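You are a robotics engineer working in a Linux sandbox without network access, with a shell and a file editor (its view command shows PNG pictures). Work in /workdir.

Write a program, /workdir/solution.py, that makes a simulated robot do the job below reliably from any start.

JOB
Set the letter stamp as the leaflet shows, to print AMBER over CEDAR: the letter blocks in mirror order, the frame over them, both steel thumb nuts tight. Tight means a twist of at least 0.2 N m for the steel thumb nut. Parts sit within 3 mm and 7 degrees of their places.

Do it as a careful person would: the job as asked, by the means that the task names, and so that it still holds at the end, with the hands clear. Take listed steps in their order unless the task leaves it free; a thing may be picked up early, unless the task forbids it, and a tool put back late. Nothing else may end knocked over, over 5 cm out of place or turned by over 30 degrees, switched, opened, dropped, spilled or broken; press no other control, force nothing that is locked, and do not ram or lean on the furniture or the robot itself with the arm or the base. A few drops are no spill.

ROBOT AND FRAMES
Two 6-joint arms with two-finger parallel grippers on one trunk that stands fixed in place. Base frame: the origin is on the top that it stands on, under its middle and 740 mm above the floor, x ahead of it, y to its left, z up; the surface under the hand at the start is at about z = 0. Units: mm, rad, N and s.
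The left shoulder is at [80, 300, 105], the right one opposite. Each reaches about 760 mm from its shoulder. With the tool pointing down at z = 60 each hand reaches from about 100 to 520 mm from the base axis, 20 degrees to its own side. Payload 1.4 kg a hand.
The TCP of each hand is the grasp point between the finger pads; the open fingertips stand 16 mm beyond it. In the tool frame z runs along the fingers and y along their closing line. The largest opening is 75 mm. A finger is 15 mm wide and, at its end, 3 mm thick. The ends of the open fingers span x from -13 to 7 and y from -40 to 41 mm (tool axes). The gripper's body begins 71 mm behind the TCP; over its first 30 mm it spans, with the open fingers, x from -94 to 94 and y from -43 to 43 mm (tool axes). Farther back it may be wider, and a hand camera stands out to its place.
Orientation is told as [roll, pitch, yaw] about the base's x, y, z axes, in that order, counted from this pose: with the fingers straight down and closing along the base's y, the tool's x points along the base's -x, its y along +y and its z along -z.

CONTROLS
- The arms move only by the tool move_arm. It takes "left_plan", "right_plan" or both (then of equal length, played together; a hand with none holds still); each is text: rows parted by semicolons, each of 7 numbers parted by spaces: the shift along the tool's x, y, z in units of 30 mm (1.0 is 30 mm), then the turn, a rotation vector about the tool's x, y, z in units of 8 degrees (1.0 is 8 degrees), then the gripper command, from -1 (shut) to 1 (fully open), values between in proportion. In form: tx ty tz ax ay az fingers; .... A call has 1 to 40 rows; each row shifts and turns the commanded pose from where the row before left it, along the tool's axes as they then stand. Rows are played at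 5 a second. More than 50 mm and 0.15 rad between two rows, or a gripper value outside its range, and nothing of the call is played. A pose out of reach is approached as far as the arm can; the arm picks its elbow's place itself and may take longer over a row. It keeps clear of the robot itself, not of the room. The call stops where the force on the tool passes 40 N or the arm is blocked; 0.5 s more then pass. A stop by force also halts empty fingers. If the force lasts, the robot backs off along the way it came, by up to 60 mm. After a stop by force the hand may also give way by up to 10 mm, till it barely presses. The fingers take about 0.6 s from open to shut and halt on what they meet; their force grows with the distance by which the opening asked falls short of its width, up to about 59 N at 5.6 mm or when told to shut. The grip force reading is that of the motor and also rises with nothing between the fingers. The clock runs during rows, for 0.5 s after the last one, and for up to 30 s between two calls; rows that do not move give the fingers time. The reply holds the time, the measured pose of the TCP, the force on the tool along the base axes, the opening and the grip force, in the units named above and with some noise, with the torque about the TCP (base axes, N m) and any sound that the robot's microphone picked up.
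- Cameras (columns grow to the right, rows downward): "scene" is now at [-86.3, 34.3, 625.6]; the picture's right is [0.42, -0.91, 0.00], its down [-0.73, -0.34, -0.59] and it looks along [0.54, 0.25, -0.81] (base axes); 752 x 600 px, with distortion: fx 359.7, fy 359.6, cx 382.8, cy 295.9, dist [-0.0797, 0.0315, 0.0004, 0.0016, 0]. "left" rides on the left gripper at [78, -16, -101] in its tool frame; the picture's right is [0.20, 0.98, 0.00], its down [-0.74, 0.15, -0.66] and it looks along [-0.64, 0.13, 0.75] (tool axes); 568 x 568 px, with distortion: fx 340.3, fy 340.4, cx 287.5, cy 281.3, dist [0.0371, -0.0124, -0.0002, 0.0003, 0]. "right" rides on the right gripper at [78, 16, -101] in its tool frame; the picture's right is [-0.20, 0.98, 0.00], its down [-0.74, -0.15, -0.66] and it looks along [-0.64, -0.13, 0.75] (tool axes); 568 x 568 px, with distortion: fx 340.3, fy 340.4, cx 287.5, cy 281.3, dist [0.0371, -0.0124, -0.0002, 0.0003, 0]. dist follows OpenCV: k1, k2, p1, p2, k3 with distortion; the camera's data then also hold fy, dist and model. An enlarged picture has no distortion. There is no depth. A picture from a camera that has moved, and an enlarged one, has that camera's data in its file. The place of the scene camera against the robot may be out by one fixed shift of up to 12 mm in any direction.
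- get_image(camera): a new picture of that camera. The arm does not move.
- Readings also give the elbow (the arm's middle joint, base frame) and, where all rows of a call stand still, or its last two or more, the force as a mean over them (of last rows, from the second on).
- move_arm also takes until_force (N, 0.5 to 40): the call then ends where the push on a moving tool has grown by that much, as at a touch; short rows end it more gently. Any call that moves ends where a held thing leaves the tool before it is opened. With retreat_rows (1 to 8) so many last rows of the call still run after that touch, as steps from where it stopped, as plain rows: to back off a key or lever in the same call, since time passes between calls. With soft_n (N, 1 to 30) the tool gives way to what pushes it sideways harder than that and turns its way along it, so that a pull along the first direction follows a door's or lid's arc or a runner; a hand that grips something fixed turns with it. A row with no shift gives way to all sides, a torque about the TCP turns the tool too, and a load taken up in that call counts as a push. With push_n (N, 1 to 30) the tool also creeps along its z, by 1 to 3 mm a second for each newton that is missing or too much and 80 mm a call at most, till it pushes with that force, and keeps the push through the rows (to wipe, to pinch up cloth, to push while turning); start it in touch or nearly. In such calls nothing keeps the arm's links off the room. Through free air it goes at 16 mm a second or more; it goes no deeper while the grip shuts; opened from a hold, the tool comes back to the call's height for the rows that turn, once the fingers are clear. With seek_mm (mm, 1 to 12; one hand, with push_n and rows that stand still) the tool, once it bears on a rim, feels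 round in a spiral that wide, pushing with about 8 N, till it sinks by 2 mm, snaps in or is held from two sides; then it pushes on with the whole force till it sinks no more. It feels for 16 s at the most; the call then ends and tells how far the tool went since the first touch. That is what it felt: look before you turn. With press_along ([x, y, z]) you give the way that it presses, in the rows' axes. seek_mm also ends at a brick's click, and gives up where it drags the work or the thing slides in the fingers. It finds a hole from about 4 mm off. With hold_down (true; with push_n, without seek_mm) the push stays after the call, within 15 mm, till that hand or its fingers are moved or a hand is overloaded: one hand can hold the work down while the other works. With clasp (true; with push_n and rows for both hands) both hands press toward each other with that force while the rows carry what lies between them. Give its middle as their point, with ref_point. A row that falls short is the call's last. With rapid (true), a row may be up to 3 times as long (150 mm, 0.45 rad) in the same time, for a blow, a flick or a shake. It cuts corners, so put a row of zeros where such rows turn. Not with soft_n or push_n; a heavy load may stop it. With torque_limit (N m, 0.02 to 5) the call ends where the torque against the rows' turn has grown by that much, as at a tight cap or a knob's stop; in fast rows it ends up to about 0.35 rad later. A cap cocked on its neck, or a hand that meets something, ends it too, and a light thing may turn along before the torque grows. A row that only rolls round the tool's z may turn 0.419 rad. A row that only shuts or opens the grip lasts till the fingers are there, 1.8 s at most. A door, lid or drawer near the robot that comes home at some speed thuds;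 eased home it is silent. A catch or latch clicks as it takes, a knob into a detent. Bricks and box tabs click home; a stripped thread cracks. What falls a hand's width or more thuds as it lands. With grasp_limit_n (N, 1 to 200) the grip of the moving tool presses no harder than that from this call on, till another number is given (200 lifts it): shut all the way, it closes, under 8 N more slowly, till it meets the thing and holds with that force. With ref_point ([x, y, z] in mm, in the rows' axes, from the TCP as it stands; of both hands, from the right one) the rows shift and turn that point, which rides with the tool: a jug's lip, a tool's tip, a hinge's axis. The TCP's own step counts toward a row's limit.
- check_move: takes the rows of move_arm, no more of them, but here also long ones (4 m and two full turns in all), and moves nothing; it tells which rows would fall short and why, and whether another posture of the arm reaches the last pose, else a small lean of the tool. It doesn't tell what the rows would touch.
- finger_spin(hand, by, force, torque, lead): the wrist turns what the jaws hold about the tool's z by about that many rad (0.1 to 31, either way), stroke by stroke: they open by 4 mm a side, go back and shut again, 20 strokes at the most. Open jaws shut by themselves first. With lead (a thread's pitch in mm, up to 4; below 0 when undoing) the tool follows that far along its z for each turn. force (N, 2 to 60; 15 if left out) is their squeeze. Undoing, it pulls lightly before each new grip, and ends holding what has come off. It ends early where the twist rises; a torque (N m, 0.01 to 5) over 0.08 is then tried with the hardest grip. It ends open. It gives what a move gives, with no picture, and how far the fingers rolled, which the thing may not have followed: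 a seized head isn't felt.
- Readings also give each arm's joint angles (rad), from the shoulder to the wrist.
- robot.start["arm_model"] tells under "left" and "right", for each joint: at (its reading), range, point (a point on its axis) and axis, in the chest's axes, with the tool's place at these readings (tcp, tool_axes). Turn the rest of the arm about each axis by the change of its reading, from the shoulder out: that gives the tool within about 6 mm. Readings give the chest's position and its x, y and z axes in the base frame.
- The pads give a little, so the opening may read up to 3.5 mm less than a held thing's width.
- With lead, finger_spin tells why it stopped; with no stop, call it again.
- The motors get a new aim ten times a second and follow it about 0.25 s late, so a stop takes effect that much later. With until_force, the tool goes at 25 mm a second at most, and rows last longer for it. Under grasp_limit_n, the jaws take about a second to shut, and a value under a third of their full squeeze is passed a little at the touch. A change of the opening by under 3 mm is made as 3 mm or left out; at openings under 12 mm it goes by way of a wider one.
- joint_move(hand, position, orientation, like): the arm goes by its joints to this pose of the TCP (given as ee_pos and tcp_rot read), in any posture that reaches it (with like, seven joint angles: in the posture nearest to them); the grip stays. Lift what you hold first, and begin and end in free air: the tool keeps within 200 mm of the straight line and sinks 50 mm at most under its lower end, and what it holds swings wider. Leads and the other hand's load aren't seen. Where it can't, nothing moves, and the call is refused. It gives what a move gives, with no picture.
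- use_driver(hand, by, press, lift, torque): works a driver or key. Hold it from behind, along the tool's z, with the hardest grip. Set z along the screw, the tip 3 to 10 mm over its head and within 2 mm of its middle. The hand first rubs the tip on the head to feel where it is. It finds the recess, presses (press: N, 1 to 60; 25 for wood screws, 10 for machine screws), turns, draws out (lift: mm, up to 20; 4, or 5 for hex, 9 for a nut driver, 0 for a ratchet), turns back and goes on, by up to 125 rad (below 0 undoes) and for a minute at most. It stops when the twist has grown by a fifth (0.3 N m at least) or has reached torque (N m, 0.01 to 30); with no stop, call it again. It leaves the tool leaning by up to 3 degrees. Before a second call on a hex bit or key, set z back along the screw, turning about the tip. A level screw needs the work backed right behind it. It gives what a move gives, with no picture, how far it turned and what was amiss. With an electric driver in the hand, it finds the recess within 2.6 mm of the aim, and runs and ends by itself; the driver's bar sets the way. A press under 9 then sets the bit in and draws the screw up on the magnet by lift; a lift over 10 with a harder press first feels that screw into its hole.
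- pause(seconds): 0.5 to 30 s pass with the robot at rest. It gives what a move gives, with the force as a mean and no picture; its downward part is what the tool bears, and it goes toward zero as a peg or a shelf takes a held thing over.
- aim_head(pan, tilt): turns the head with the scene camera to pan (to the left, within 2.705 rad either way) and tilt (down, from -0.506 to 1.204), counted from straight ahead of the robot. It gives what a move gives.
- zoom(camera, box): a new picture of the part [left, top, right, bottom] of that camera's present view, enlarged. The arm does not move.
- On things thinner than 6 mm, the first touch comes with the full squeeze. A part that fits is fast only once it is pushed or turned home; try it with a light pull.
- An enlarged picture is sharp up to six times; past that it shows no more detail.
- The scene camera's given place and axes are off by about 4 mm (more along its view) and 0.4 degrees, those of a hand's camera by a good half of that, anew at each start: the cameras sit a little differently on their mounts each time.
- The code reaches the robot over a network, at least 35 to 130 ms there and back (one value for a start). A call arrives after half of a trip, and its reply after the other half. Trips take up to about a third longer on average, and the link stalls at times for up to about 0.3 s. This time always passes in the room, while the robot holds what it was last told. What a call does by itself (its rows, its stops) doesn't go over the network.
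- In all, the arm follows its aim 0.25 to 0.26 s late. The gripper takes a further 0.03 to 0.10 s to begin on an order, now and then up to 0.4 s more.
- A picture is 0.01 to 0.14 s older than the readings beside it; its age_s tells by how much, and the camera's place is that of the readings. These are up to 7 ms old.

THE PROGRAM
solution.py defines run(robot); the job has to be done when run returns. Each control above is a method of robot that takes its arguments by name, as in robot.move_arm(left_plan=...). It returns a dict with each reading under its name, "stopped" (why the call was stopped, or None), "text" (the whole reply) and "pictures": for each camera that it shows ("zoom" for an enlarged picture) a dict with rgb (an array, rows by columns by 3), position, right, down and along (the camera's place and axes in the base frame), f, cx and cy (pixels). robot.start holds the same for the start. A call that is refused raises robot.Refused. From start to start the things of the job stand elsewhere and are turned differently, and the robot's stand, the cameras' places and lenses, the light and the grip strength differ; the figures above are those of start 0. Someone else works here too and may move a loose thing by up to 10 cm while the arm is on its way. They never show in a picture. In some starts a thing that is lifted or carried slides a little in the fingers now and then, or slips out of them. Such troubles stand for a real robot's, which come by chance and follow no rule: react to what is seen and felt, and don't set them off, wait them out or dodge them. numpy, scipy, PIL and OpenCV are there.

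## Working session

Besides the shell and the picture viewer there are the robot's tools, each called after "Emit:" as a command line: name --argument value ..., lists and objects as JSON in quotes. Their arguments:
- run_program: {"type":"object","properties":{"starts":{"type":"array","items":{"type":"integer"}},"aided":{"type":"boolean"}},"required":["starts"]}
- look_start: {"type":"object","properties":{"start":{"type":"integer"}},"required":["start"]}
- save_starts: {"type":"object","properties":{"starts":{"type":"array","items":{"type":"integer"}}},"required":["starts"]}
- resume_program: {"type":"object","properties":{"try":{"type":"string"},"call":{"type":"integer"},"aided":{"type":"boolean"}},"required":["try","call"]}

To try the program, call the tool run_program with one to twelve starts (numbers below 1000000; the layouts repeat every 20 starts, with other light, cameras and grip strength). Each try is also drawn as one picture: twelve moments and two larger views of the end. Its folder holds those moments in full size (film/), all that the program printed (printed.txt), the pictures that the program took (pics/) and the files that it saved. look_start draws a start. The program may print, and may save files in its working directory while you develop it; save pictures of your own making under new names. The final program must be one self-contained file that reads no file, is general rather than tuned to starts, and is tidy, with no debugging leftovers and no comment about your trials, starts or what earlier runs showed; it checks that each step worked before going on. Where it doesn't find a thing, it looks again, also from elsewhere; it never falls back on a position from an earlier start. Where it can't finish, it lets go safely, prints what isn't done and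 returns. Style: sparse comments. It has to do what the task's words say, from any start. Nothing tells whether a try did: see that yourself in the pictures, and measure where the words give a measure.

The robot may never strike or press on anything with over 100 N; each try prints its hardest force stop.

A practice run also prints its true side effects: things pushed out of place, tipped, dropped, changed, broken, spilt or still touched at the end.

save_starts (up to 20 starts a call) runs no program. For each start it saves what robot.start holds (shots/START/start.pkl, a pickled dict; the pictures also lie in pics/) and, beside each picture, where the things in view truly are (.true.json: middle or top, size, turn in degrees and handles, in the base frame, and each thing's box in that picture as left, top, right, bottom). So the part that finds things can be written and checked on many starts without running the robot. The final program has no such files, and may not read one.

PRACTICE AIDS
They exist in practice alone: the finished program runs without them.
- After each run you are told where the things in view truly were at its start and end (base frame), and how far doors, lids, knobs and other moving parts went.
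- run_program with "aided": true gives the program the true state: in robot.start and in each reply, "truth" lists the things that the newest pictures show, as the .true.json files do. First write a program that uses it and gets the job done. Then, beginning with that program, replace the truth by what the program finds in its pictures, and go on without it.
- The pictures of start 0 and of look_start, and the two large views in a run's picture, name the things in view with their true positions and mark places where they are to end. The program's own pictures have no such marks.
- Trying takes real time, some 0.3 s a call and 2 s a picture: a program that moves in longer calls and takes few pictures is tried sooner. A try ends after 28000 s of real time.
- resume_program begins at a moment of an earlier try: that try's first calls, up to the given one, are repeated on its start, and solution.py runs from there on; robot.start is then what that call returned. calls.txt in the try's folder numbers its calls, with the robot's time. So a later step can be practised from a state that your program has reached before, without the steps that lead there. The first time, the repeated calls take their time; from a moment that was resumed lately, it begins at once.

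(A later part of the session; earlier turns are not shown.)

```bash
cd /workdir && cat src/e_world.py
```

```text
# ---------------------------------------------------------------- the things on the table

class Landmark:
    """The tray or the holder: it lies flat, and the parts on it tell the cameras where they are."""

    def __init__(self, belief, name, shape, colour):
        self.belief, self.name, self.shape, self.colour = belief, name, shape, colour
        self.block = belief.add([0, 0, 0])

    @property
    def T(self):
        x, y, yaw = self.belief.x[self.block]
        return flat(x, y, 0, yaw)

    def put(self, T):
        self.belief.loosen(self.block, [10, 10, rad(3)], 0.)
        self.belief.x[self.block] = T[0, 3], T[1, 3], yaw_of(T)


class Part:
    """A letter block, the frame or a nut. It goes with its base: a landmark or a hand."""

    def __init__(self, name, shape, base, local):
        self.name, self.shape, self.base, self.local = name, shape, base, local
        self.done = False

    @property
    def T(self):
        return self.base.T @ self.local

    def put(self, T, base=None):
        self.base = base or self.base
        self.local = inv(self.base.T) @ T

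    def square(self):
        """The pads have centred the part between them and turned it to their faces."""
        R = self.local[:3, :3]
        if self.shape is NUT:
            face = np.cross(R[:, 2], np.cross((0, 1, 0), R[:, 2]))
        else:
            face = R[:, np.argmax(abs(R[1]))]
        self.local = pose(self.local[:3, 3] * (1, 0, 1), turn(np.cross(face, (0, np.sign(face[1]), 0))) @ R)

    def slid(self):
        return norm(gap(self.local, self.gripped)[:3])


class World:
    def __init__(self, robot):
        self.robot, self.belief = robot, Belief()
        self.head = Head(robot, self.belief)
        self.hands = [Hand(robot, self.belief, side) for side in ('left', 'right')]
        self.tray = Landmark(self.belief, 'tray', TRAY, 'wood')
        self.holder = Landmark(self.belief, 'holder', HOLDER, 'brass')
        self.parts, self.oriented = [], False
        self.clutter = np.zeros((0, 3))

    def group(self, mark, without=None):
        return Shape.joined([(mark.shape, np.eye(4))]
                            + [(p.shape, p.local) for p in self.parts if p.base is mark and p is not without])

    def around(self, thing, but=None):
        """All that may hide a thing and the parts on it but one."""
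        return Shape.joined([(t.shape, t.T) for t in self.parts + [self.holder]
                             if t is but or thing not in (t, getattr(t, 'base', None))])

    def sight(self, eye, view, mark, without=None):
        """Lays a landmark and its parts on a picture, and learns from that where the camera and the landmark are."""
        shape, L, others = self.group(mark, without), mark.T, self.around(mark, without)
        carry = np.eye(6)
        carry[:3, 3:] = np.cross(np.eye(3), L[:3, 3] - eye.T[:3, 3]).T
        C = np.zeros((6, len(self.belief.x)))
        C[:, eye.block] = -carry @ eye.basis()
        C[[0, 1, 5], mark.block] = np.eye(3)
        S = C @ self.belief.P @ C.T + doubt([.1] * 3 + [rad(.05)] * 3)
        spread = np.sqrt(np.diag(S))
        eye.place(view)
        tracking = max(spread[:3]) < 2.5

        def guesses():
            if tracking:
                yield L
            lean = 1.5 * max(spread[3:5])
            for tilt in ((0, 0), (lean, 0), (-lean, 0), (0, lean), (0, -lean))[:5 if lean > rad(1.5) else 1]:
                found = search_edges(shape, nudged(L, np.r_[0, 0, 0, tilt, 0]), view, 12 + 3 * max(spread[:2]),
                                     steps(2 * spread[5], rad(3)),
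                                     steps(1.5 * spread[2], view.local(L[:3, 3])[2] / 25), others, mark.colour)
                yield from (U for _, U in found)

        fit = None
        for U in guesses():
            other = fit_edges(shape, U, [view], S, 4.5, others, L)
            for _ in range(0 if U is L else 4):
                again = fit_edges(shape, other.T, [view], S, 6, others, L)
                if again.support < other.support + .01:
                    break
                other = again
            other.match = shape.match(view, other.T, mark.colour, others)
            if other.count > 25 and other.match > .8 and (not fit or other.support > fit.support):
                fit = other
            if fit and fit.support > (.76 if U is L else .85):
                break
        if not fit or fit.support < (.64 if tracking else .74):
            return None
        self.belief.learn(C, S, gap(fit.T, L), fit.information)
        eye.place(view)
        return fit

    def refit(self, part, views, spread, reach=4.):
        """Fits a part by itself, near where it is thought to be."""
        T, others = part.T, self.around(part)
        spacing = 6 * views[0].f[0] / views[0].local(T[:3, 3])[2] / 2
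        return fit_edges(part.shape, T, views, doubt(spread, T), reach, others, spacing=max(6., spacing))

    def in_hand(self, part, view):
        """Measures how a held part sits between the fingers; it may have slid along the pads."""
        tool, T = part.base.T, part.T
        spacing = max(6., view.f[0] / 65)
        lean = .04 if part.shape is FRAME else .015
        fit = fit_edges(part.shape, T, [view], doubt((.8, .3, .8, .01, lean, .008), tool), 2.5, spacing=spacing)
        if fit.support < .78:
            for x, z, angle in itertools.product((-6, -3, 0, 3, 6), (-4, 0, 4), (-.2, 0, .2)):
                U = tool @ pose((x, 0, z + 10), turn((0, angle, 0))) @ pose((0, 0, -10)) @ part.local
                other = fit_edges(part.shape, U, [view], doubt((3, .2, 3, .008, 3 * lean, .008), tool), 2.5, spacing=spacing)
                other.support -= .1 + .4 * abs(angle) + .005 * math.hypot(x, z)
                if other.count > 10 and other.support > fit.support:
                    fit = other
        if fit.support < .5:
            raise Trouble('%s is not in the hand' % part.name)
        part.put(fit.T)
        return fit

    def patch(self, view, mark, level, half):
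        """The likeliest pose of a landmark, by its colour alone."""
        cell = 4.
        X, Y = np.meshgrid(np.arange(-40, 680, cell), np.arange(-520, 520, cell))
        uv = view.project(np.stack([X, Y, X * 0 + level], -1))
        seen = np.where(view.shows(uv), view.sample(view.colour(mark.colour), uv), -1).astype(np.float32)
        reach = np.arange(-(half[0] + 50) // cell, (half[0] + 50) // cell + 1) * cell
        A, B = np.meshgrid(reach, reach)
        best = (-1., None)
        for yaw in np.radians(np.arange(-180, 0, 3)):
            out = np.maximum(abs(A * math.cos(yaw) + B * math.sin(yaw)) - half[0],
                             abs(B * math.cos(yaw) - A * math.sin(yaw)) - half[1])
            inside, edge, outside = out < 0, (out < 0) & (out > -14), (out > 4) & (out < 18)
            kernel = inside / inside.sum() + edge / edge.sum() - outside / outside.sum()
            score = cv2.filter2D(seen, -1, kernel, anchor=(int(np.argmin(abs(reach))),) * 2, borderType=cv2.BORDER_REPLICATE)
            i = np.unravel_index(score.argmax(), score.shape)
            best = max(best, (score[i], flat(X[i], Y[i], 0, yaw)), key=lambda b: b[0])
        return best[1]

    def orient(self, view):
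        """Turns the holder's axes so that its red strip is in front, if the picture shows a long side well."""
        T = self.holder.T
        eye = apply(inv(T), view.T[:3, 3])
        side = math.copysign(1, eye[1])
        P = np.array([(x, side * 36.1, z) for x in np.linspace(-25, 25, 11) for z in (11.5, 13, 14.5)])
        P = P[HOLDER.visible(P, view, T, Shape.joined([(p.shape, p.T) for p in self.parts + [self.tray]]))]
        facing = (abs(eye[1]) - 36) / norm(eye)
        if len(P) > 12 and facing > .1:
            uv = view.project(apply(T, P))
            red, brass = ((view.sample(view.colour(name), uv) > 0).mean() for name in ('red', 'brass'))
            self.oriented = red > .5 or (brass > .8 and facing > .25)
            if self.oriented and (side > 0) == (red > .5):
                self.belief.x[self.holder.block.start + 2] += math.pi

    def survey(self):
        wide = self.head.aim(0., 1.)
        self.tray.put(self.patch(wide, self.tray, 8, (160, 89)))
        self.holder.put(self.patch(wide, self.holder, 17, (83, 38)))
        for y, row in ((-11.15, 'AABCDEE'), (-55.15, 'KLMPRRT')):
            for i, name in enumerate(row):
                self.parts.append(Part(name, LETTER, self.tray, flat((i - 3) * 42, y, TRAY_FLOOR, 0)))
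        self.parts.append(Part('frame', FRAME, self.tray, flat(-60, 47, 17.35, 0)))
        self.parts += [Part('nut', NUT, self.tray, flat(x, 46.85, TRAY_FLOOR, 0)) for x in (58, 116)]
        for mark, half in ((self.tray, (160, 89)), (self.holder, (82, 36))):
            view = self.head.zoom(apply(mark.T, box_corners((*np.negative(half), 0), (*half, 30))), 25)
            if not self.sight(self.head, view, mark):
                raise Trouble('the %s is not in sight' % mark.name)
        self.orient(view)
        self.map_clutter(self.head.place(wide))

    def map_clutter(self, view):
        """Takes every outline outside the job's things for the top of something tall."""
        for mark, half in ((self.tray, (164, 93)), (self.holder, (86, 40))):
            view.cover(apply(mark.T, box_corners((*np.negative(half), 0), (*half, 40))), 3)
        tone = cv2.GaussianBlur(view.tone, (0, 0), .8)
        steep = np.hypot(*(np.linalg.norm(cv2.Sobel(tone, cv2.CV_32F, *o, scale=1 / 8), axis=2) for o in ((1, 0), (0, 1))))
        v, u = np.nonzero((steep > .06) & (view.free > 0))
        P = np.unique(np.rint(view.on_level(np.c_[u, v], TALL) / 8), axis=0) * 8
        local = apply(inv(self.tray.T), P)
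        self.clutter = P[(local[:, 1] < 0) | (abs(local[:, 0]) > 165)]

    def clearance(self, T):
        """Roughly how far the gripper's bulk stays from the table's things, the leaflet and the robot."""
        P = apply(T, GRIPPER)
        local = apply(inv(self.tray.T), P)
        room = [P[:, 2] - 48, 100 + .2 * local[:, 2] - local[:, 1]]
        for x, y, r in ((-15, 0, 40), *((*h.chain.point[0, :2], 60) for h in self.hands)):
            room.append(np.hypot(P[:, 0] - x, P[:, 1] - y) - r)
        near = self.clutter[np.linalg.norm(self.clutter[:, :2] - T[:2, 3], axis=1) < 170]
        if len(near):
            apart = np.linalg.norm(P[:, None, :2] - near[:, :2], axis=2).min(1)
            room.append(np.maximum(apart - 8, P[:, 2] - TALL) + 8)
        return float(np.min(room))


def steps(half, step):
    n = int(half / step + .5)
    return np.arange(-n, n + 1) * step


TALL = 105.
GRIPPER = np.array([(x, s * y, z) for s in (-1, 1) for x, y, z in
                    ((-100, 0, -52), (-100, 48, -58), (-45, 48, -58), (12, 48, -58), (-60, 25, -45), (55, 30, -85),
                     (96, 38, -80), (96, 0, -80), (100, 38, -125), (-90, 45, -160), (5, 45, -160))], float)
```

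```bash
cd /workdir && cat src/f_job.py; cat devlog.py
```

```text
# ---------------------------------------------------------------- grips and routes

CLEAR = 52.
LEANS = (0, -7, 7, -14, 14, -21, 21)


class Grip:
    """A way to hold a part: the tool's pose in the part's axes, with the fingertips at a height."""

    def __init__(self, width, height, yaw, lean, offset=.8):
        self.width, self.cost = width, (lean / 12) ** 2
        self.T = hand_down(0, 0, height, rad(yaw)) @ pose(R=turn((0, rad(lean), 0))) @ pose((offset, 0, -TIP))


def letter_grips(yaws=(0, 90, 180, 270), neighbours=()):
    """The fingers have to pass the letter's neighbours on the sides given."""
    profile = np.concatenate([np.linspace((7.3, 0, TIP), (7.9, 0, -14), 30),
                              np.linspace((-5.7, 0, TIP), (-26.5, 0, -14), 30)])
    grips = []
    for yaw, lean, offset in itertools.product(yaws, LEANS, (1.2, 3.5, -.5) if neighbours else (1.2,)):
        grip = Grip(13 if yaw % 180 else 15, LETTER_TOP - 9.5, yaw, lean, offset)
        grip.cost += abs(offset - 1.2) / 8
        P = apply(grip.T, profile)
        for side in neighbours:
            reach = (side * P[P[:, 2] < LETTER_TOP - 2.5, 0]).max()
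            grip.cost += 2 * max(0., reach - (PITCH - 7.3)) ** 2 + 2 * (side * grip.T[0, 0] > 0)
        grips.append(grip)
    return grips


FRAME_GRIPS = [Grip(2 * FRAME_HALF[1], 6.5 * abs(math.sin(rad(lean))) - 4.5, yaw, lean)
               for yaw in (0, 180) for lean in range(-24, 25, 4)]
NUT_GRIPS = [Grip(25.4, NUT_BOSS + 1.5, yaw, lean) for yaw in range(0, 360, 30) for lean in LEANS]


class Leg:
    """One carry: which hand takes the part how, and where to."""

    def __init__(self, cost=math.inf, hand=None, grip=None, goal=None, last=True):
        self.cost, self.hand, self.grip, self.goal, self.last = cost, hand, grip, goal, last


class Planner:
    def __init__(self, world):
        self.world = world

    def strain(self, hand, T, rise=26.):
        """The cost of working at T: high near the joints' limits and near other things."""
        if hand.chain.solve(T)[1] < -.1:
            return math.inf
        M = hand.command(T)
        margin = min(hand.chain.solve(shifted(M, z * UP))[1] for z in (-3, rise))
        if margin < .045:
            return math.inf
        return (max(0., .2 - margin) / .08) ** 2 + (max(0., 20 - self.world.clearance(T)) / 7) ** 2

    def leg(self, start, goals, grips, busy, limit=math.inf):
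        best = Leg(limit)
        for hand, grip in itertools.product(self.world.hands, sorted(grips, key=lambda g: g.cost)):
            cost = grip.cost + 3. * (busy not in (None, hand))
            cost += self.strain(hand, start @ grip.T) if cost < best.cost else 0
            for goal in goals:
                total = cost + .3 * norm(gap(goal, start)[3:])
                total += self.strain(hand, goal @ grip.T) if total < best.cost else 0
                if total < best.cost:
                    best = Leg(total, hand, grip, goal)
        return best

    def route(self, part, goals, grips, any_grips, busy):
        """The next leg towards one of the goals; it may be to a stop where the part is gripped anew."""
        best = self.leg(part.T, goals, grips, busy)
        for angle in (-90, 90, -120, 120, -60, 60, -150, 150) if best.cost > 10 and part.shape is LETTER else ():
            stop = part.T @ flat(0, 0, 0, rad(angle))
            first = self.leg(part.T, [stop], any_grips, busy, best.cost - 9)
            if first.hand:
                second = self.leg(stop, goals, grips, first.hand, best.cost - 9 - first.cost)
                if second.hand:
                    best = Leg(first.cost + 9 + second.cost, first.hand, first.grip, stop, False)
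        return best

    def stroke(self, nut, busy):
        """The hand that can turn a nut best, and the yaws between which it can."""
        best = (0., None, 0., 0.)
        for hand in self.world.hands:
            yaws, run = hand.polar(nut)[0] + np.radians(np.arange(-105, 106, 5)), []
            for yaw in yaws:
                run = run + [yaw] if self.strain(hand, flat(*nut[:3, 3], yaw) @ NUT_GRIPS[0].T, 14) < 4 else []
                if run:
                    merit = min(run[-1] - run[0], 3.) + .5 * (hand is busy)
                    best = max(best, (merit, hand, run[-1], max(run[0], run[-1] - 3.3)), key=lambda b: b[0])
        return best[1:]


# ---------------------------------------------------------------- the job

class Job:
    def __init__(self, robot):
        self.robot, self.world = robot, World(robot)
        self.planner = Planner(self.world)
        self.holder, self.tray = self.world.holder, self.world.tray
        self.hand = None

    def park(self, hand):
        outward = math.copysign(1, hand.chain.point[0, 1])
        hand.check(hand.run(hand.way(hand.reachable(hand.unpolar(outward * rad(15), 200, 165, 0, -.1, 0)), 165)))

    def use(self, hand):
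        if self.hand not in (None, hand):
            self.park(self.hand)
        fresh, self.hand = self.hand is not hand, hand
        return fresh

    def look(self, mark, lens='wide', without=None):
        view = self.hand.picture(lens)
        if not self.world.sight(self.hand, view, mark, without):
            raise Trouble('the %s is not where it was' % mark.name)
        return view

    def orient_holder(self):
        """Looks at the holder's sides with a hand's camera till the red strip has shown which is its front."""
        world, options = self.world, []
        for hand, side, swing in itertools.product(world.hands, (-1, 1), (0, -.5, .5)):
            T = self.holder.T @ hand_down(0, side * 45, 95, swing - side * math.pi / 2)
            options.append((self.planner.strain(hand, T, 0) + abs(swing), len(options), hand, T))
        for cost, _, hand, T in sorted(options)[:4]:
            if world.oriented or cost == math.inf:
                break
            self.use(hand)
            hand.check(hand.run(hand.way(hand.command(T), 150), rest=2))
            world.orient(self.look(self.holder))
        if not world.oriented:
            raise Trouble("the holder's red strip is not in sight")

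    def arrive(self, hand, T, mark, opening):
        """Brings the empty hand over T; a hand that is new here first looks from higher up."""
        if self.use(hand):
            high = hand.reachable(shifted(hand.command(T), (100 - T[2, 3]) * UP))
            hand.check(hand.run(hand.way(high, 165) + hand.wind_up(high, high, 0), rest=2))
            self.look(mark)
        hand.opening = opening
        hand.come_to(hand.command(T), 7, CLEAR + 22)

    def settle(self, goal, rise, tolerance):
        """Corrects the hand's pose till it is at goal(), which takes a fresh look each time."""
        hand = self.hand
        for attempt in range(5):
            miss = gap(goal(), hand.T)
            if norm(miss[:2]) < tolerance and abs(miss[5]) < rad(tolerance) and norm(miss[3:5]) < rad(1.5) or attempt == 4:
                return miss
            hand.come_to(nudged(hand.aim, miss * (.65 if attempt and norm(miss[:2]) < 1.5 else 1)), rise)

    def take(self, hand, part, grip):
        rise, mark = 19., part.base
        self.arrive(hand, shifted(part.T @ grip.T, rise * UP), mark, min(75, grip.width + 12))

        def goal():
            view = self.look(mark, without=part)
            fit = self.world.refit(part, [view], (2, 2, .02, 1e-4, 1e-4, 1e-4 if part.shape is NUT else .1))
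            if fit.support < .6:
                raise Trouble('%s is not where it was' % part.name)
            part.put(fit.T)
            return shifted(part.T @ grip.T, rise * UP)

        miss = self.settle(goal, 6, 1.5)
        hand.slide((0, 0, miss[2] - rise), rest=1)
        if not hand.grip(grip.width):
            raise Trouble('%s was not gripped' % part.name)
        self.look(mark, without=part)
        part.put(part.T, hand)
        part.square()
        part.gripped = part.local

    def lift_over(self, part, T):
        """Carries the held part to the pose T, clear of what stands on the way."""
        hand = self.hand
        hand.slide(10 * UP, 4)
        hand.come_to(hand.command(T @ inv(part.local)), 6, CLEAR + 4 + norm(part.local[:3, 3]))

    def set_down(self, part, stop):
        hand = self.hand
        stop = inv(self.tray.T) @ stop

        def goal():
            return shifted(self.tray.T @ stop, 5 * UP) @ inv(part.local)

        hand.come_to(hand.command(goal()), 3, 0 if norm(gap(goal(), hand.T)[:2]) < 15 else CLEAR + 30)
        self.look(self.tray)
        self.world.in_hand(part, hand.picture('close'))
        hand.check(hand.run(hand.line(nudged(hand.aim, gap(goal(), hand.T) * (0, 0, 1, 1, 1, 0) - (0, 0, 5.5, 0, 0, 0)), 2), rest=1))
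        part.put(flat(*part.T[:2, 3], stop[2, 3], yaw_of(part.T)), self.tray)
        hand.set_opening(min(75, hand.width + 10), 4)
        hand.slide(22 * UP)

    def fetch(self, parts, seats, grips, any_grips):
        """Takes one of the parts in a grip that suits one of the seats on the holder; gives that part and seat."""
        for _ in range(4):
            goals = [self.holder.T @ seat for seat in seats]
            leg, part = min(((self.planner.route(p, goals, grips, any_grips, self.hand), p) for p in parts),
                            key=lambda c: c[0].cost)
            if not leg.hand:
                break
            seat = inv(self.holder.T) @ leg.goal
            print(part.name, round(leg.cost, 1), leg.hand.side, leg.last)
            part.home = part.local
            self.take(leg.hand, part, leg.grip)
            if leg.last:
                return part, seat
            self.set_down(part, leg.goal)
        raise Trouble('%s cannot be brought to the holder' % parts[0].name)

    def insert(self, part, entry, sink, tolerance, play):
        """Lowers the held part from the pose entry, where it first meets the holder, till it is seen to be in.
        Gives False if it has slid by more than play in the fingers."""
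        hand, lens = self.hand, 'wide' if part.shape is FRAME else 'close'
        rise = 20 if part.shape is LETTER else 12

        def goal(height, lens=lens):
            view = hand.picture(lens)
            self.world.in_hand(part, view)
            if not self.world.sight(hand, view, self.holder):
                raise Trouble('the holder is not where it was')
            return shifted(self.holder.T @ entry, height * UP) @ inv(part.local)

        self.lift_over(part, shifted(self.holder.T @ entry, 23 * UP))
        self.look(self.holder)
        hand.come_to(nudged(hand.aim, gap(goal(4), hand.T)), rise, 0)
        for attempt in range(6):
            if part.slid() > play:
                return False
            miss = self.settle(lambda: goal(3), rise, tolerance)
            if part.slid() > play:
                return False
            hover = hand.aim
            hand.slide((0, 0, miss[2] - 3 - sink), 1.5, rest=1)
            after = gap(goal(0), hand.T)
            R = self.holder.T[:3, :3].T
            print('   try', attempt, R @ miss[:3], miss[3:] * 57, '->', R @ after[:3], after[3:] * 57, hand.reply[hand.side + '_wrist_force'])
            if after[2] > 2.5:
                return True
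            hand.come_to(nudged(hover, after * (1, 1, 0, 0, 0, 0) + miss * (0, 0, 1, 1, 1, 1)), rise, 0)
        return False

    def mount(self, parts, seats, grips, any_grips, lead, sink, tolerance, play):
        """Brings one of the parts to a seat and sets it in by sink mm of the lead mm that it has to go."""
        for _ in range(5):
            part, seat = self.fetch(parts, seats, grips, any_grips)
            if self.insert(part, shifted(seat, lead * UP), sink, tolerance, play):
                return part, seat
            print('   put back', part.slid())
            self.set_down(part, self.tray.T @ part.home)
        raise Trouble('%s does not go into its place' % part.name)

    def leave(self, part, seat, opening, lens):
        """Lets go of a part in its seat and measures how it sits there."""
        self.hand.set_opening(opening, 4)
        self.hand.slide(24 * UP, 5, rest=2)
        part.base, part.local = self.holder, seat
        view = self.look(self.holder, lens, without=part)
        fit = self.world.refit(part, [view], (.5, .5, 3, .02, .02, 1e-4 if part.shape is NUT else .03))
        print(part.name, 'set', gap(fit.T, part.T) * (1, 1, 1, 57, 57, 57), round(fit.support, 2))

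    def spare(self, name):
        return [p for p in self.world.parts if p.name == name and not p.done]

    def set_row(self, word, y):
        pockets = [(name, flat((i - 2) * PITCH, y, RIM - POCKET_DEPTH, 0)) for i, name in enumerate(word[::-1])]
        middle = [self.holder.T @ pockets[2][1]]
        side = min((-1, 1), key=lambda s: self.planner.route(self.spare(word[2])[0], middle, letter_grips((0, 180), (s,)),
                                                             letter_grips(), self.hand).cost)
        for i, (name, pocket) in enumerate(pockets[::-side]):
            grips = letter_grips((0, 180), (side,) if i else ())
            part, seat = self.mount(self.spare(name), [pocket], grips, letter_grips(), POCKET_DEPTH, 5.5, .6, 2.5)
            self.leave(part, seat, 21, 'close')
            part.done = True

    def set_frame(self):
        seats = [flat(0, 0, RIM, yaw) for yaw in (0, math.pi)]
        part, seat = self.mount(self.spare('frame'), seats, FRAME_GRIPS, FRAME_GRIPS, STUD_TOP - RIM, 8, .7, 30)
        hand = self.hand
        tips = apply(hand.T, box_corners((-5.7, -30, TIP), (7.3, 30, TIP)))[:, 2].min()
        hand.slide((0, 0, RIM + 1.5 - min(tips, part.T[2, 3])), 1.5, rest=1)
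        self.leave(part, seat, 70, 'wide')
        part.done = True

    def set_nut(self, x):
        seats = [flat(x, 0, STUD_TOP - NUT_LEAD, yaw) for yaw in np.radians(np.arange(0, 360, 30))]
        part, seat = self.mount(self.spare('nut'), seats, NUT_GRIPS, NUT_GRIPS, NUT_LEAD, NUT_LEAD, .7, 6)
        self.leave(part, seat, 34, 'close')
        self.tighten(part)
        part.done = True

    def tighten(self, nut):
        """Runs a nut down stroke by stroke, then turns it slowly till the wrist feels it tight."""
        hand, first, last = self.planner.stroke(nut.T, self.hand)
        if not hand or first - last < .9:
            raise Trouble('no hand has room to turn the nut')
        print('stroke', hand.side, deg(first), deg(last))
        grip, first = Grip(25.4, NUT_BOSS + 1.5, 0, 0, 0), first - .2

        def at(yaw, rise=0.):
            return shifted(flat(*nut.T[:3, 3], yaw), rise * UP) @ grip.T

        def arc(start, end, step=.14):
            return [hand.command(at(a)) for a in np.linspace(start, end, math.ceil(abs(end - start) / step) + 2)[1:]]

        def look(rise=0.):
            view = self.look(self.holder, 'close', nut)
            fit = self.world.refit(nut, [view], (.1, .1, 1, .005, .005, 1e-4), 3)
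            if fit.support < .5:
                raise Trouble('the nut is not on its stud')
            nut.local[2, 3] = fit.T[2, 3]
            return at(first, rise)

        def regrip():
            hand.set_opening(34)
            yaw = first + wrap(hand_yaw(hand.T) - first + 2) - 2
            hand.check(hand.run(arc(yaw, first + .2) + arc(first + .2, first), rest=1))
            for _ in range(3):
                miss = gap(look(), hand.T)
                if norm(miss[:2]) < 2.2 and abs(miss[2]) < 2:
                    break
                hand.check(hand.run(hand.line(nudged(hand.aim, miss), 2), rest=1))
            if not hand.grip(grip.width):
                raise Trouble('the nut was not gripped')

        self.arrive(hand, at(first, 18), self.holder, 34)
        miss = self.settle(lambda: look(18), 6, 1.5)
        hand.slide((0, 0, miss[2] - 18))
        free, turned = [.05], 0.
        while turned < 75:
            regrip()
            stopped = hand.run(arc(first, last), rest=1, torque_limit=.25)
            twist = hand.reply[hand.side + '_torque'][2]
            turned += first - last
            print('  ', stopped, round(nut.T[2, 3], 2), hand.reply[hand.side + '_wrist_force'], twist, hand.width)
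            if not stopped and twist < np.median(free) + .15:
                free.append(twist)
            elif nut.T[2, 3] < RIM + FRAME_TOP + 2:
                regrip()
                twists = [0.]
                for M in arc(first, first - .7, .05):
                    hand.check(hand.run([M], rest=2))
                    twists.append(hand.reply[hand.side + '_torque'][2] - np.median(free))
                    if min(twists[-2:]) > .36:
                        break
                print('   twists', np.array(twists))
                if np.minimum(twists[1:], twists[:-1]).max() > .26:
                    hand.set_opening(34, 4)
                    hand.slide(24 * UP, 5)
                    return
        raise Trouble('the nut does not get tight')

    def run(self):
        for hand in self.world.hands:
            self.park(hand)
            hand.find_fingers()
        self.world.survey()
        self.orient_holder()
        for word, y in ROWS:
            self.set_row(word, y)
        self.set_frame()
        for x in (-STUD_X, STUD_X):
            self.set_nut(x)
        self.park(self.hand)


def run(robot):
    job = Job(robot)
    try:
        job.run()
    except Trouble as trouble:
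        print('Not done:', trouble)
        job.hand.picture()
        job.hand.run(job.hand.line(shifted(job.hand.aim, 30 * UP)))
        job.park(job.hand)
        job.world.head.picture()
        job.world.head.zoom(apply(job.tray.T, box_corners((-160, -89, 0), (160, 89, 30))), 25)
        job.world.head.zoom(apply(job.holder.T, box_corners((-82, -36, 0), (82, 36, 30))), 70)


import pickle, time as _time
np.set_printoptions(precision=2,suppress=True,linewidth=200)
_LOG=open('dev.txt','w')
def D(*a): _p(*a,file=_LOG,flush=True)
_p=print
def print(*a,**k):
    if not str(a[0]).startswith('  ') and not (len(a)>1 and (a[1]=='set' or isinstance(a[1],float))): _p(*a,**k)
    if 'file' not in k: D(*a)
U6=np.array([1,1,1,57.3,57.3,57.3])
ARM_MODEL={'left': {'at': [0.00419, 0.43459, 0.0, 1.26693, 1.43484, 1.56573, 0.00855], 'range': [[-2.58309, 3.01942], [-1.53589, 2.05949], [0.0, 0.0], [0.03491, 3.05433], [-1.53589, 1.53589], [0.03491, 3.10669], [-2.05949, 2.05949]], 'point': [[60.0, 300.0, -40.9], [80.0, 299.9, 0.0], [80.0, 299.9, 0.0], [191.2, 299.4, 239.5], [441.9, 298.4, 267.0], [481.8, 298.2, 193.2], [442.5, 298.2, 157.7]], 'axis': [[0.0, 0.0, -1.0], [0.0042, 1.0, 0.0], [0.0, 0.0, 0.0], [0.0042, 1.0, 0.0], [0.0042, 1.0, 0.0], [1.0, -0.0042, 0.0052], [-0.0051, 0.005, 1.0]], 'slides': [False, False, False, False, False, False, False], 'tcp': [399.1, 297.4, 26.5], 'tool_axes': [[-1.0, -0.0045, -0.0051], [-0.0044, 1.0, -0.0051], [0.0051, -0.005, -1.0]]}, 'right': {'at': [0.00384, 0.43406, 0.0, 1.27077, 1.43292, 1.56661, 0.00803], 'range': [[-2.58309, 3.01942], [-1.53589, 2.05949], [0.0, 0.0], [0.03491, 3.05433], [-1.53589, 1.53589], [0.03491, 3.10669], [-2.05949, 2.05949]], 'point': [[60.0, -300.0, -40.9], [80.0, -299.9, 0.0], [80.0, -299.9, 0.0], [191.0, -299.5, 239.6], [441.8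, -298.5, 266.3], [481.6, -298.3, 192.4], [442.3, -298.4, 157.0]], 'axis': [[0.0, 0.0, 1.0], [-0.0039, 1.0, 0.0], [0.0, 0.0, 0.0], [-0.0039, 1.0, 0.0], [-0.0039, 1.0, 0.0], [-1.0, -0.0039, -0.0038], [0.0037, 0.0042, -1.0]], 'slides': [False, False, False, False, False, False, False], 'tcp': [398.7, -297.6, 25.8], 'tool_axes': [[-1.0, 0.0042, -0.0037], [0.0042, 1.0, 0.0043], [0.0037, 0.0042, -1.0]]}}
class Logged:
    def __init__(s,robot):
        s._r=robot; s.start=dict({'arm_model':ARM_MODEL},**robot.start); s.Refused=robot.Refused; s.log=[('start',{},s.strip(robot.start))]; s.pics=0
    def strip(s,r):
        r=dict(r); r['pictures']={c:{k:v for k,v in p.items() if k!='rgb'} for c,p in r.get('pictures',{}).items()}
        return r
    def __getattr__(s,n):
        def f(**k):
            try: r=getattr(s._r,n)(**k)
            except s._r.Refused as e:
                s.log.append((n,k,{'refused':str(e)})); D('REFUSED',n,e); raise
            s.log.append((n,k,s.strip(r)))
            if r.get('pictures'): s.pics+=1
            if r.get('stopped') or 'out of reach' in r['text']: D('  STOP',len(s.log)-1,r.get('stopped'),r['text'][:150].replace('\n',' | '))
            for line in r['text'].split('\n'):
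                if 'sound' in line.lower() or 'heard' in line.lower(): D('  HEARD',len(s.log)-1,line)
            return r
        return f
_R=[None]; _FITS=[]
def _n(): return len(_R[0].log)-1
def _wrap(cls,name,after):
    old=getattr(cls,name,None)
    if old is None: return
    def new(self,*a,**k):
        r=old(self,*a,**k); after(self,r,*a,**k); return r
    setattr(cls,name,new)
_sight=World.sight
def sight(self,eye,view,mark,without=None):
    L=mark.T; V=eye.place(view).T; t=_time.process_time(); r=_sight(self,eye,view,mark,without)
    D('  [%d] sight'%_n(),getattr(eye,'side','head'),mark.name,None if r is None else (gap(r.T,L)*U6,round(r.support,2),round(r.match,2),r.count),round(_time.process_time()-t,1))
    _FITS.append((_n(),view.T,view.lens,getattr(eye,'width',None),[(p.name,p.T) for p in self.parts+[self.holder,self.tray]],eye.T))
    return r
World.sight=sight
def _refit(self,r,part,views,*a,**k):
    D('  [%d] refit'%_n(),part.name,gap(r.T,part.T)*U6,round(r.support,2),r.count, 'local' if isinstance(part.base,Hand) else '', (inv(part.base.T)@r.T)[:3,3] if isinstance(part.base,Hand) else '')
    if _FITS: _FITS[-1][4].append(('*'+part.name,r.T))
_wrap(World,'refit',_refit)
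def _inh(self,r,part,view):
    D('  [%d] in_hand'%_n(),part.name,gap(part.local,part.gripped)*U6,round(r.support,2),r.count)
_wrap(World,'in_hand',_inh)
_wrap(World,'orient',lambda s,r,v:D('  [%d] orient'%_n(),s.oriented,deg(yaw_of(s.holder.T))))
_wrap(Job,'settle',lambda s,r,*a,**k:D('  [%d] settled'%_n(),r*U6))
_wrap(Hand,'find_fingers',lambda s,r:D('fingers',s.side,r,gap(s.mount,np.eye(4))*U6))
_wrap(Hand,'grip',lambda s,r,*a,**k:D('  [%d] grip'%_n(),s.width,r))
_run=run
def run(robot):
    r=_R[0]=Logged(robot)
    try: _run(r)
    finally:
        pickle.dump(r.log,open('log.pkl','wb')); pickle.dump(_FITS,open('fits.pkl','wb'))
        _p('calls',len(r.log),'pics',r.pics)
```

```bash
cd /workdir && cat lg.sh sm.sh multi.py replay.py; ls runs | tail -12; ./sm.sh runs/021_start2*
```

```text
#!/bin/sh
# lg.sh run n : tidy tail
tail -n ${2:-12} runs/$1/dev.txt | sed 's/array//g; s/np.float64//g; s/  */ /g; s/(the readings.*//; s/([(]*\[/[/g' | cut -c1-140
#!/bin/sh
for r in "$@"; do echo; echo "== $r"; grep -v "\] sight\|\] refit\|settled\|in_hand\|^fingers\|orient\|\] grip" runs/$r/dev.txt | awk '/^   try/{n++; next} / set /{printf "%s(%d) ", $1,n; n=0; next} /^[A-Za-z]+ [0-9.]+ (left|right)/{printf "[%s%s%s] ",$2,substr($3,1,1),($4=="True"?"":"*"); next} /^   None/{printf "."; next} {print substr($0,1,90)}'; done
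"""multi.py scale half cols run:idx ... (negative idx: no overlay)"""
from show import *
scale=float(sys.argv[1]); half=int(sys.argv[2]); cols=int(sys.argv[3]); ims=[]; run=None
for a in sys.argv[4:]:
    if ':' in a: run,a=a.split(':')
    ims.append(show('runs/'+run,abs(int(a)),scale,half,int(a)>0))
sheet(ims,'/tmp/a.png',cols,[a[-6:] for a in sys.argv[4:]])
"""replay.py RUN [extra.py]: runs the present sources on the logged replies of a run"""
import sys,glob,os
import dev
class Fake:
    class Refused(Exception): pass
    def __init__(s,run):
        s.run=run; s.log=dev.load(run); s.i=0; s.start=dict(s.log[0][2])
    def __getattr__(s,n):
        def f(**k):
            s.i+=1
            if s.i>=len(s.log) or s.log[s.i][0]!=n: raise SystemExit('replay ends at %d: %s'%(s.i,n))
            r=dict(s.log[s.i][2])
            if r.get('pictures'): r['pictures']={list(r['pictures'])[0]:dev.pic(s.run,s.i)}
            return r
        return f
if __name__=='__main__':
    run=os.path.abspath('runs/'+sys.argv[1])
    src=''.join(open(f).read() for f in sorted(glob.glob('src/*.py'))+['devlog.py']+sys.argv[2:])
    os.makedirs('/tmp/rp',exist_ok=True); os.chdir('/tmp/rp'); open('sol.py','w').write(src)
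    g={'__name__':'sol'}; exec(compile(src,'sol.py','exec'),g); g['run'](Fake(run))
015_start16
016_start16
017_start16
018_start16
019_start16
020_start16
021_start20
021_start21
021_start22
021_start23
021_start24
021_start25

== runs/021_start20

== runs/021_start21

== runs/021_start22

== runs/021_start23

== runs/021_start24

== runs/021_start25grep: runs/runs/021_start20/dev.txt: No such file or directory
grep: runs/runs/021_start21/dev.txt: No such file or directory
grep: runs/runs/021_start22/dev.txt: No such file or directory
grep: runs/runs/021_start23/dev.txt: No such file or directory
grep: runs/runs/021_start24/dev.txt: No such file or directory
grep: runs/runs/021_start25/dev.txt: No such file or directory
```

```bash
cd /workdir && ./lg.sh runs/021_start20 400 | cut -c1-170 | head -120
```

```text
tail: cannot open 'runs/runs/021_start20/dev.txt' for reading: No such file or directory
```

```bash
cd /workdir && cat show.py dev.py; ./sm.sh 021_start20 021_start21 021_start22 021_start23 021_start24 021_start25
```

```text
"""show.py run out scale half  idx... : overlays round the fingertips"""
import sys
exec(''.join(open(f).read() for f in sorted(__import__('glob').glob('src/*.py'))))
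from dev import *
def shape_of(n):
    n=n.lstrip('*'); return {'holder':HOLDER,'tray':TRAY,'frame':FRAME,'nut':NUT}.get(n,LETTER)
def getview(run,i):
    F=[f for f in pickle.load(open(run+'/fits.pkl','rb')) if f[0]==i]
    v=View(pic(run,i))
    if not F: return v,[],None
    f=F[-1]; v.T=f[1]
    if f[3] is not None:
        for h in finger_hulls(f[3]): v.cover(apply(f[5],h),.55*v.f[0]/140)
    return v,f[4],f[5]
def show(run,i,scale,half,over=True,gain=1.3):
    v,parts,T=getview(run,i); v.rgb=pic(run,i)['rgb'].astype(np.float32)*gain
    items=[(shape_of(n),U,Shape.joined([(shape_of(m),W) for m,W in parts if W is not U and m!=n[1:] and not m.startswith("*")])) for n,U in parts if "*"+n not in dict(parts)]
    im=draw(v,items if over else [],scale)
    if half and T is not None:
        u,w=v.project(apply(T,(0,0,20))); u,w=int(u*scale),int(w*scale); h=int(half*scale)
        im=im[max(0,w-h):w+h,max(0,u-h):u+h]
    return im
if __name__=='__main__':
    run=sys.argv[1]; scale=float(sys.argv[2]); half=int(sys.argv[3]); I=sys.argv[4:]
    sheet([show('runs/'+run,abs(int(i)),scale,half,int(i)>0) for i in I],'/tmp/a.png',3 if len(I)!=4 else 2,I)
import pickle, json, glob, os, numpy as np, cv2
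from PIL import Image
np.set_printoptions(precision=2,suppress=True,linewidth=200)
def load(run):
    log=pickle.load(open(f'{run}/log.pkl','rb'))
    return log
def pic(run,i,log=None):
    f=glob.glob(f'{run}/pics/{i:03d}_*.png')[0]
    p=json.load(open(f[:-4]+'.json'))
    p={k:(np.array(v) if isinstance(v,list) else v) for k,v in p.items()}
    p['rgb']=np.array(Image.open(f).convert('RGB'))
    return p
def draw(view,items,scale=1,col=(0,255,0)):
    im=np.clip(view.rgb,0,255).astype(np.uint8)
    im=cv2.resize(im,None,fx=scale,fy=scale,interpolation=cv2.INTER_CUBIC)
    for it in items:
        shape,T=it[:2]
        P,h=shape.marks(view,T,it[2] if len(it)>2 else ())
        R=T[:3,:3];t=T[:3,3]
        a=view.project((P-h*.5)@R.T+t); b=view.project((P+h*.5)@R.T+t)
        for p,q in zip(a,b):
            cv2.line(im,tuple(np.rint(((p+.5)*scale-.5)*16).astype(int)),tuple(np.rint(((q+.5)*scale-.5)*16).astype(int)),col,1,cv2.LINE_AA,4)
    return im
def sheet(ims,out,cols=3,labels=None):
    w=max(i.shape[1] for i in ims);h=max(i.shape[0] for i in ims)
    W=np.zeros((h*((len(ims)+cols-1)//cols),w*cols,3),np.uint8)
    for k,i in enumerate(ims):
        i=np.ascontiguousarray(i if i.ndim==3 else np.dstack([i]*3))
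        if labels is not None: cv2.putText(i,str(labels[k]),(3,14),0,.5,(255,0,0),1)
        W[h*(k//cols):h*(k//cols)+i.shape[0],w*(k%cols):w*(k%cols)+i.shape[1]]=i
    Image.fromarray(W).save(out)
_maps={}
def pic(run,i):
    if run not in _maps:
        log=load(run)
        files=[f for f in sorted(glob.glob(f'{run}/pics/*.png'),key=lambda f:int(os.path.basename(f).split('_')[0])) if not os.path.basename(f).startswith('000')]
        idx=[i for i,l in enumerate(log) if i and l[2].get('pictures')]
        assert len(idx)==len(files),(len(idx),len(files))
        _maps[run]=(dict(zip(idx,files)),log)
    m,log=_maps[run]
    p=dict(list(log[i][2]['pictures'].values())[0])
    p['rgb']=np.array(Image.open(m[i]).convert('RGB'))
    return p

== 021_start20
[0.1l] A(1) [0.3l] M(1) [0.3l] B(1) [6.8l] E(1) [0.3l] R(1) [0.0l] C(1) [4.1l]    put back 4.025981842010429
[3.5l] E(4) [0.8l] D(1) [0.5l] A(1) [1.7l] R(1) [0.0l] Not done: the holder is not where it was

== 021_start21
[4.1r] R(1) [6.9r] E(1) [5.6r] B(1) [2.8r] M(1) [11.0r] A(1) [5.7r] R(1) [7.8r] A(1) [1.4r] D(1) [2.2r] E(1) [5.6r] C(1) [3.5r] Not done: the tray is not where it was

== 021_start22
[12.9l] A(3) [12.8l*] [2.9l]   STOP 77 stopped in row 15 (left hand): the force on the tool passed its limit at 44 N (t
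Not done: the left hand stopped: stopped in row 15 (left hand): the force on the tool pass

== 021_start23
[6.5r]    put back 4.784356329560649
[3.0r] R(2) [7.9r]    put back 5.511872049273074
[7.9r] E(2) [13.3l*] [0.7l] B(1) [11.2l*] [1.2l] M(1) [11.1l*] [0.9l] A(1) [7.8r]    put back 5.978989743583621
[4.3r] R(2) [27.3l*] [7.4l] A(1) [9.1r] Not done: the tray is not where it was

== 021_start24
[5.8r] R(1) [8.5r] E(1) [15.0r*] [5.3l] B(1) [11.7l*] [1.4l] M(1) [11.1l*] [1.5l] A(1) [5.1r] R(1) [21.6l*] [3.5l] A(1) [9.8r]    put back 7.130223516972233
[6.6r]   STOP 269 stopped in row 14 (right hand): the force on the tool passed its limit at 47 N 
Not done: the right hand stopped: stopped in row 14 (right hand): the force on the tool pa

== 021_start25
[5.8r] R(1) [2.0r] E(1) [5.2r] B(1) [6.2r]    put back 3.3303351074597485
[6.1r] M(1) [16.2l]    put back 4.441985201502708
[10.8l]    put back 4.309037275642116
[12.4l]    put back 4.172140623341011
[12.2l] A(4) [3.8r] R(1) [3.3r]    put back 6.080063397511471
[3.3r]    put back 3.0722630138040357
[3.5r]    put back 3.212235116314956
[3.6r]    put back 3.0851283923958817
[3.7r]    put back 4.8387836951605605
Not done: A does not go into its place
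```

```bash
cd /workdir && ./lg.sh 021_start20 400 | head -70; ls runs/021_start20; cat runs/021_start20/printed.txt | tail -40 | cut -c1-200
```

```text
fingers left True [ 2.15 2.42 -2.87 0.03 0.01 -0.03]
fingers right True [-1.84 0.11 -1.12 -0.15 0. 0.09]
 [8] sight head tray [-4.55, -0.61, 7.47, 0.11, -0.3 , -1. ]), 0.98, 0.99, 784) 0.6
 [9] sight head holder [-3.44, -1.47, -0.61, 0.03, -0.05, 1.83]), 0.86, 0.93, 422) 0.4
 [9] orient True -88.21309611710285
A 0.1 left True
 [11] sight left tray [ 5.83, 3.28, 0.76, 2.17, -1.75, -1.11]), 0.9, 0.98, 477) 1.2
 [13] sight left tray [ 0.11, 0.39, -0.76, 0.05, -0.07, -0.04]), 0.93, 0.97, 372) 0.1
 [13] refit A [-0.08 0.23 0. -0. -0. 0.74] 0.93 52 
 [13] settled [ 0.29 -0.61 -2.08 -0.13 0.08 0.26]
 [15] grip 13.9 True
 [16] sight left tray [-0.39, 0.21, 0.28, 0.07, 0.15, -0.01]), 0.95, 0.96, 363) 0.1
 [19] sight left holder [ 0.69, -0.01, -1.62, -0.01, -0.05, 0.01]), 0.97, 0.9, 204) 0.0
 [20] in_hand A [-0.86 0. -0.74 0.01 0.99 -0.02] 1.0 17
 [20] sight left holder [ 0.06, -0.17, -0.08, -0.16, -0.08, 0.06]), 0.98, 0.94, 276) 0.1
 [22] in_hand A [-0.76 -0.03 -0.76 0.02 1.4 -0.03] 1.0 17
 [22] sight left holder [-0.04, -0.03, -0.03, -0.06, -0.03, 0.01]), 0.96, 1.0, 292) 0.1
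 [22] settled [ 0.12 -0.41 -1.65 -0.08 -0. 0.15]
 [24] in_hand A [-2.6 -0.01 -0.47 0.02 -1.59 -0.02] 0.9 16
 [24] sight left holder [-0.42, -0.26, -0.27, 0.03, 0.06, -0.09]), 0.95, 1.0, 308) 0.1
 try 0 [ 0.41 0.1 -1.65] [-0.08 -0. 0.15] -> [-0.31 -0.06 6.01] [2.94 0.07 0.16] [-0.2, -0.7, 1.0]
 [27] sight left holder [-0.07, -0.1 , 0.35, -0. , -0.02, -0.06]), 0.95, 1.0, 280) 0.1
 [27] refit A [ 0.01 0.13 0.38 0.66 -0.15 0.32] 0.93 38 
A set [ 0.01 0.13 0.38 0.66 -0.15 0.32] 0.93
M 0.3 left True
 [29] sight left tray [-0.01, -0.01, -0.16, -0.03, 0.13, 0.03]), 0.95, 0.99, 329) 0.1
 [29] refit M [-0.04 0.36 0. -0. -0. 1.1 ] 0.94 52 
 [29] settled [-0.09 0.7 -2.53 0.04 0.24 1.07]
 [31] grip 13.9 True
 [32] sight left tray [-0.09, 0.33, 0.21, 0.03, 0.06, 0.02]), 0.96, 1.0, 297) 0.1
 [35] sight left holder [ 0.38, -0.09, -0.65, 0. , -0.05, -0.08]), 0.99, 0.94, 172) 0.0
 [36] in_hand M [-0.95 -0.29 -0.85 -0.04 1.03 -0.08] 0.97 19
 [36] sight left holder [ 0.07, -0.15, 0.03, -0.08, -0.06, 0.09]), 0.97, 0.98, 298) 0.1
 [38] in_hand M [-0.82 -0.18 -0.91 -0.02 1.42 -0.07] 0.94 18
 [38] sight left holder [ 0.11, -0.06, 0.05, -0.03, 0.02, 0. ]), 0.97, 1.0, 297) 0.1
 [38] settled [-0.4 -0.03 -1.95 -0.35 0.13 -0.25]
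 [40] in_hand M [-2.26 -0.39 -1.42 -0.04 0.4 -0.1 ] 0.92 17
 [40] sight left holder [-0.06, 0.05, -0.03, 0.05, 0. , -0.01]), 0.95, 1.0, 311) 0.1
 try 0 [ 0.02 -0.41 -1.95] [-0.35 0.13 -0.25] -> [-0.84 0.31 5.46] [ 0.59 -0.03 -0.22] [0.7, -0.7, 2.6]
 [43] sight left holder [-0.38, -0.54, 0.07, 0.02, -0.04, -0.16]), 0.95, 1.0, 307) 0.1
 [43] refit M [0.11 0.09 0.52 0.25 0.24 0.86] 0.87 37 
M set [0.11 0.09 0.52 0.25 0.24 0.85] 0.87
B 0.3 left True
 [45] sight left tray [-0.02, -0.08, -0.07, -0.06, -0.04, -0. ]), 0.95, 0.96, 315) 0.1
 [45] refit B [-0. 0.25 0. 0. 0. 0.26] 0.9 52 
 [45] settled [ 0.25 0.19 -2.31 -0.14 0.18 -0.01]
 [47] grip 13.9 True
 [48] sight left tray [-0.18, 0.03, -0.25, 0.04, 0.25, -0.04]), 0.97, 0.97, 309) 0.1
 [51] sight left holder [ 0.06, -0.2 , -0.5 , -0.04, -0.01, -0.14]), 0.97, 0.9, 169) 0.1
 [52] in_hand B [-0.56 -0.31 -0.57 -0.01 0.85 -0.11] 0.94 19
 [52] sight left holder [ 0.09, -0.06, 0.12, -0.03, -0.02, 0.05]), 0.98, 1.0, 265) 0.1
 [54] in_hand B [-0.43 -0.26 -0.61 0. 1.25 -0.09] 0.95 19
 [54] sight left holder [ 0.34, -0.04, 0.06, -0.05, -0.01, 0.03]), 0.94, 1.0, 272) 0.1
 [54] settled [ 0.27 -0.2 -0.75 -0.67 0.21 -0.01]
 [56] in_hand B [-1.56 -0.53 -1.2 -0.08 1.22 -0.13] 0.88 18
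 [56] sight left holder [-0.2 , -0. , -0.07, -0.09, 0.02, -0.06]), 0.94, 1.0, 270) 0.1
 try 0 [ 0.2 0.27 -0.75] [-0.67 0.21 -0.01] -> [-0.94 0.7 4.64] [-0.72 0.29 -0.04] [0.1, 0.5, 1.4]
 [59] sight left holder [-0.03, -0.2 , 0.52, 0.05, -0.01, -0.07]), 0.94, 1.0, 308) 0.1
 [59] refit B [-0.01 -0.01 -0.06 -0.2 0.24 -0.3 ] 0.86 38 
B set [-0.01 -0.01 -0.06 -0.2 0.24 -0.29] 0.86
E 6.8 left True
 [61] sight left tray [-0.67, -0.82, 0.26, -0.15, -0.17, 0.07]), 0.94, 0.99, 322) 0.1
 [61] refit E [-0.2 0.37 0. -0. -0. 0.6 ] 0.92 55 
 [61] settled [-0.29 -0.96 0.69 -0.34 -0.44 0.6 ]
 [63] grip 13.9 True
 [64] sight left tray [-0.23, -0.18, -0.16, 0.05, -0.05, -0.03]), 0.93, 0.97, 308) 0.1
 [67] sight left holder [ 0.4 , -0.39, -0.24, 0.09, 0.02, -0.06]), 0.93, 0.94, 180) 0.0
 [68] in_hand E [-1.07 -0.13 -0.97 0.01 0.92 -0.07] 0.96 20
 [68] sight left holder [ 0.11, -0.14, 0.03, -0.17, 0.08, -0.02]), 0.95, 1.0, 254) 0.1
 [70] in_hand E [-0.83 -0.13 -1.04 0. 1.5 -0.09] 1.0 20
calls.txt
dev.txt
film
film.png
fits.pkl
log.pkl
pics
printed.txt
solution.py
Not done: the holder is not where it was
calls 255 pics 116
```

```bash
cd /workdir && python multi.py 0.7 0 3 021_start20:-20 20 24 021_start25:-20 20 24 && echo ok
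```

```text
Traceback (most recent call last):
  File "/workdir/multi.py", line 6, in <module>
    ims.append(show('runs/'+run,abs(int(a)),scale,half,int(a)>0))
               ~~~~^^^^^^^^^^^^^^^^^^^^^^^^^^^^^^^^^^^^^^^^^^^^^
  File "/workdir/show.py", line 16, in show
    v,parts,T=getview(run,i); v.rgb=pic(run,i)['rgb'].astype(np.float32)*gain
              ~~~~~~~^^^^^^^
  File "/workdir/show.py", line 9, in getview
    v=View(pic(run,i))
           ~~~^^^^^^^
  File "/workdir/dev.py", line 41, in pic
    p=dict(list(log[i][2]['pictures'].values())[0])
           ~~~~~~~~~~~~~~~~~~~~~~~~~~~~~~~~~~~~^^^
IndexError: list index out of range
```

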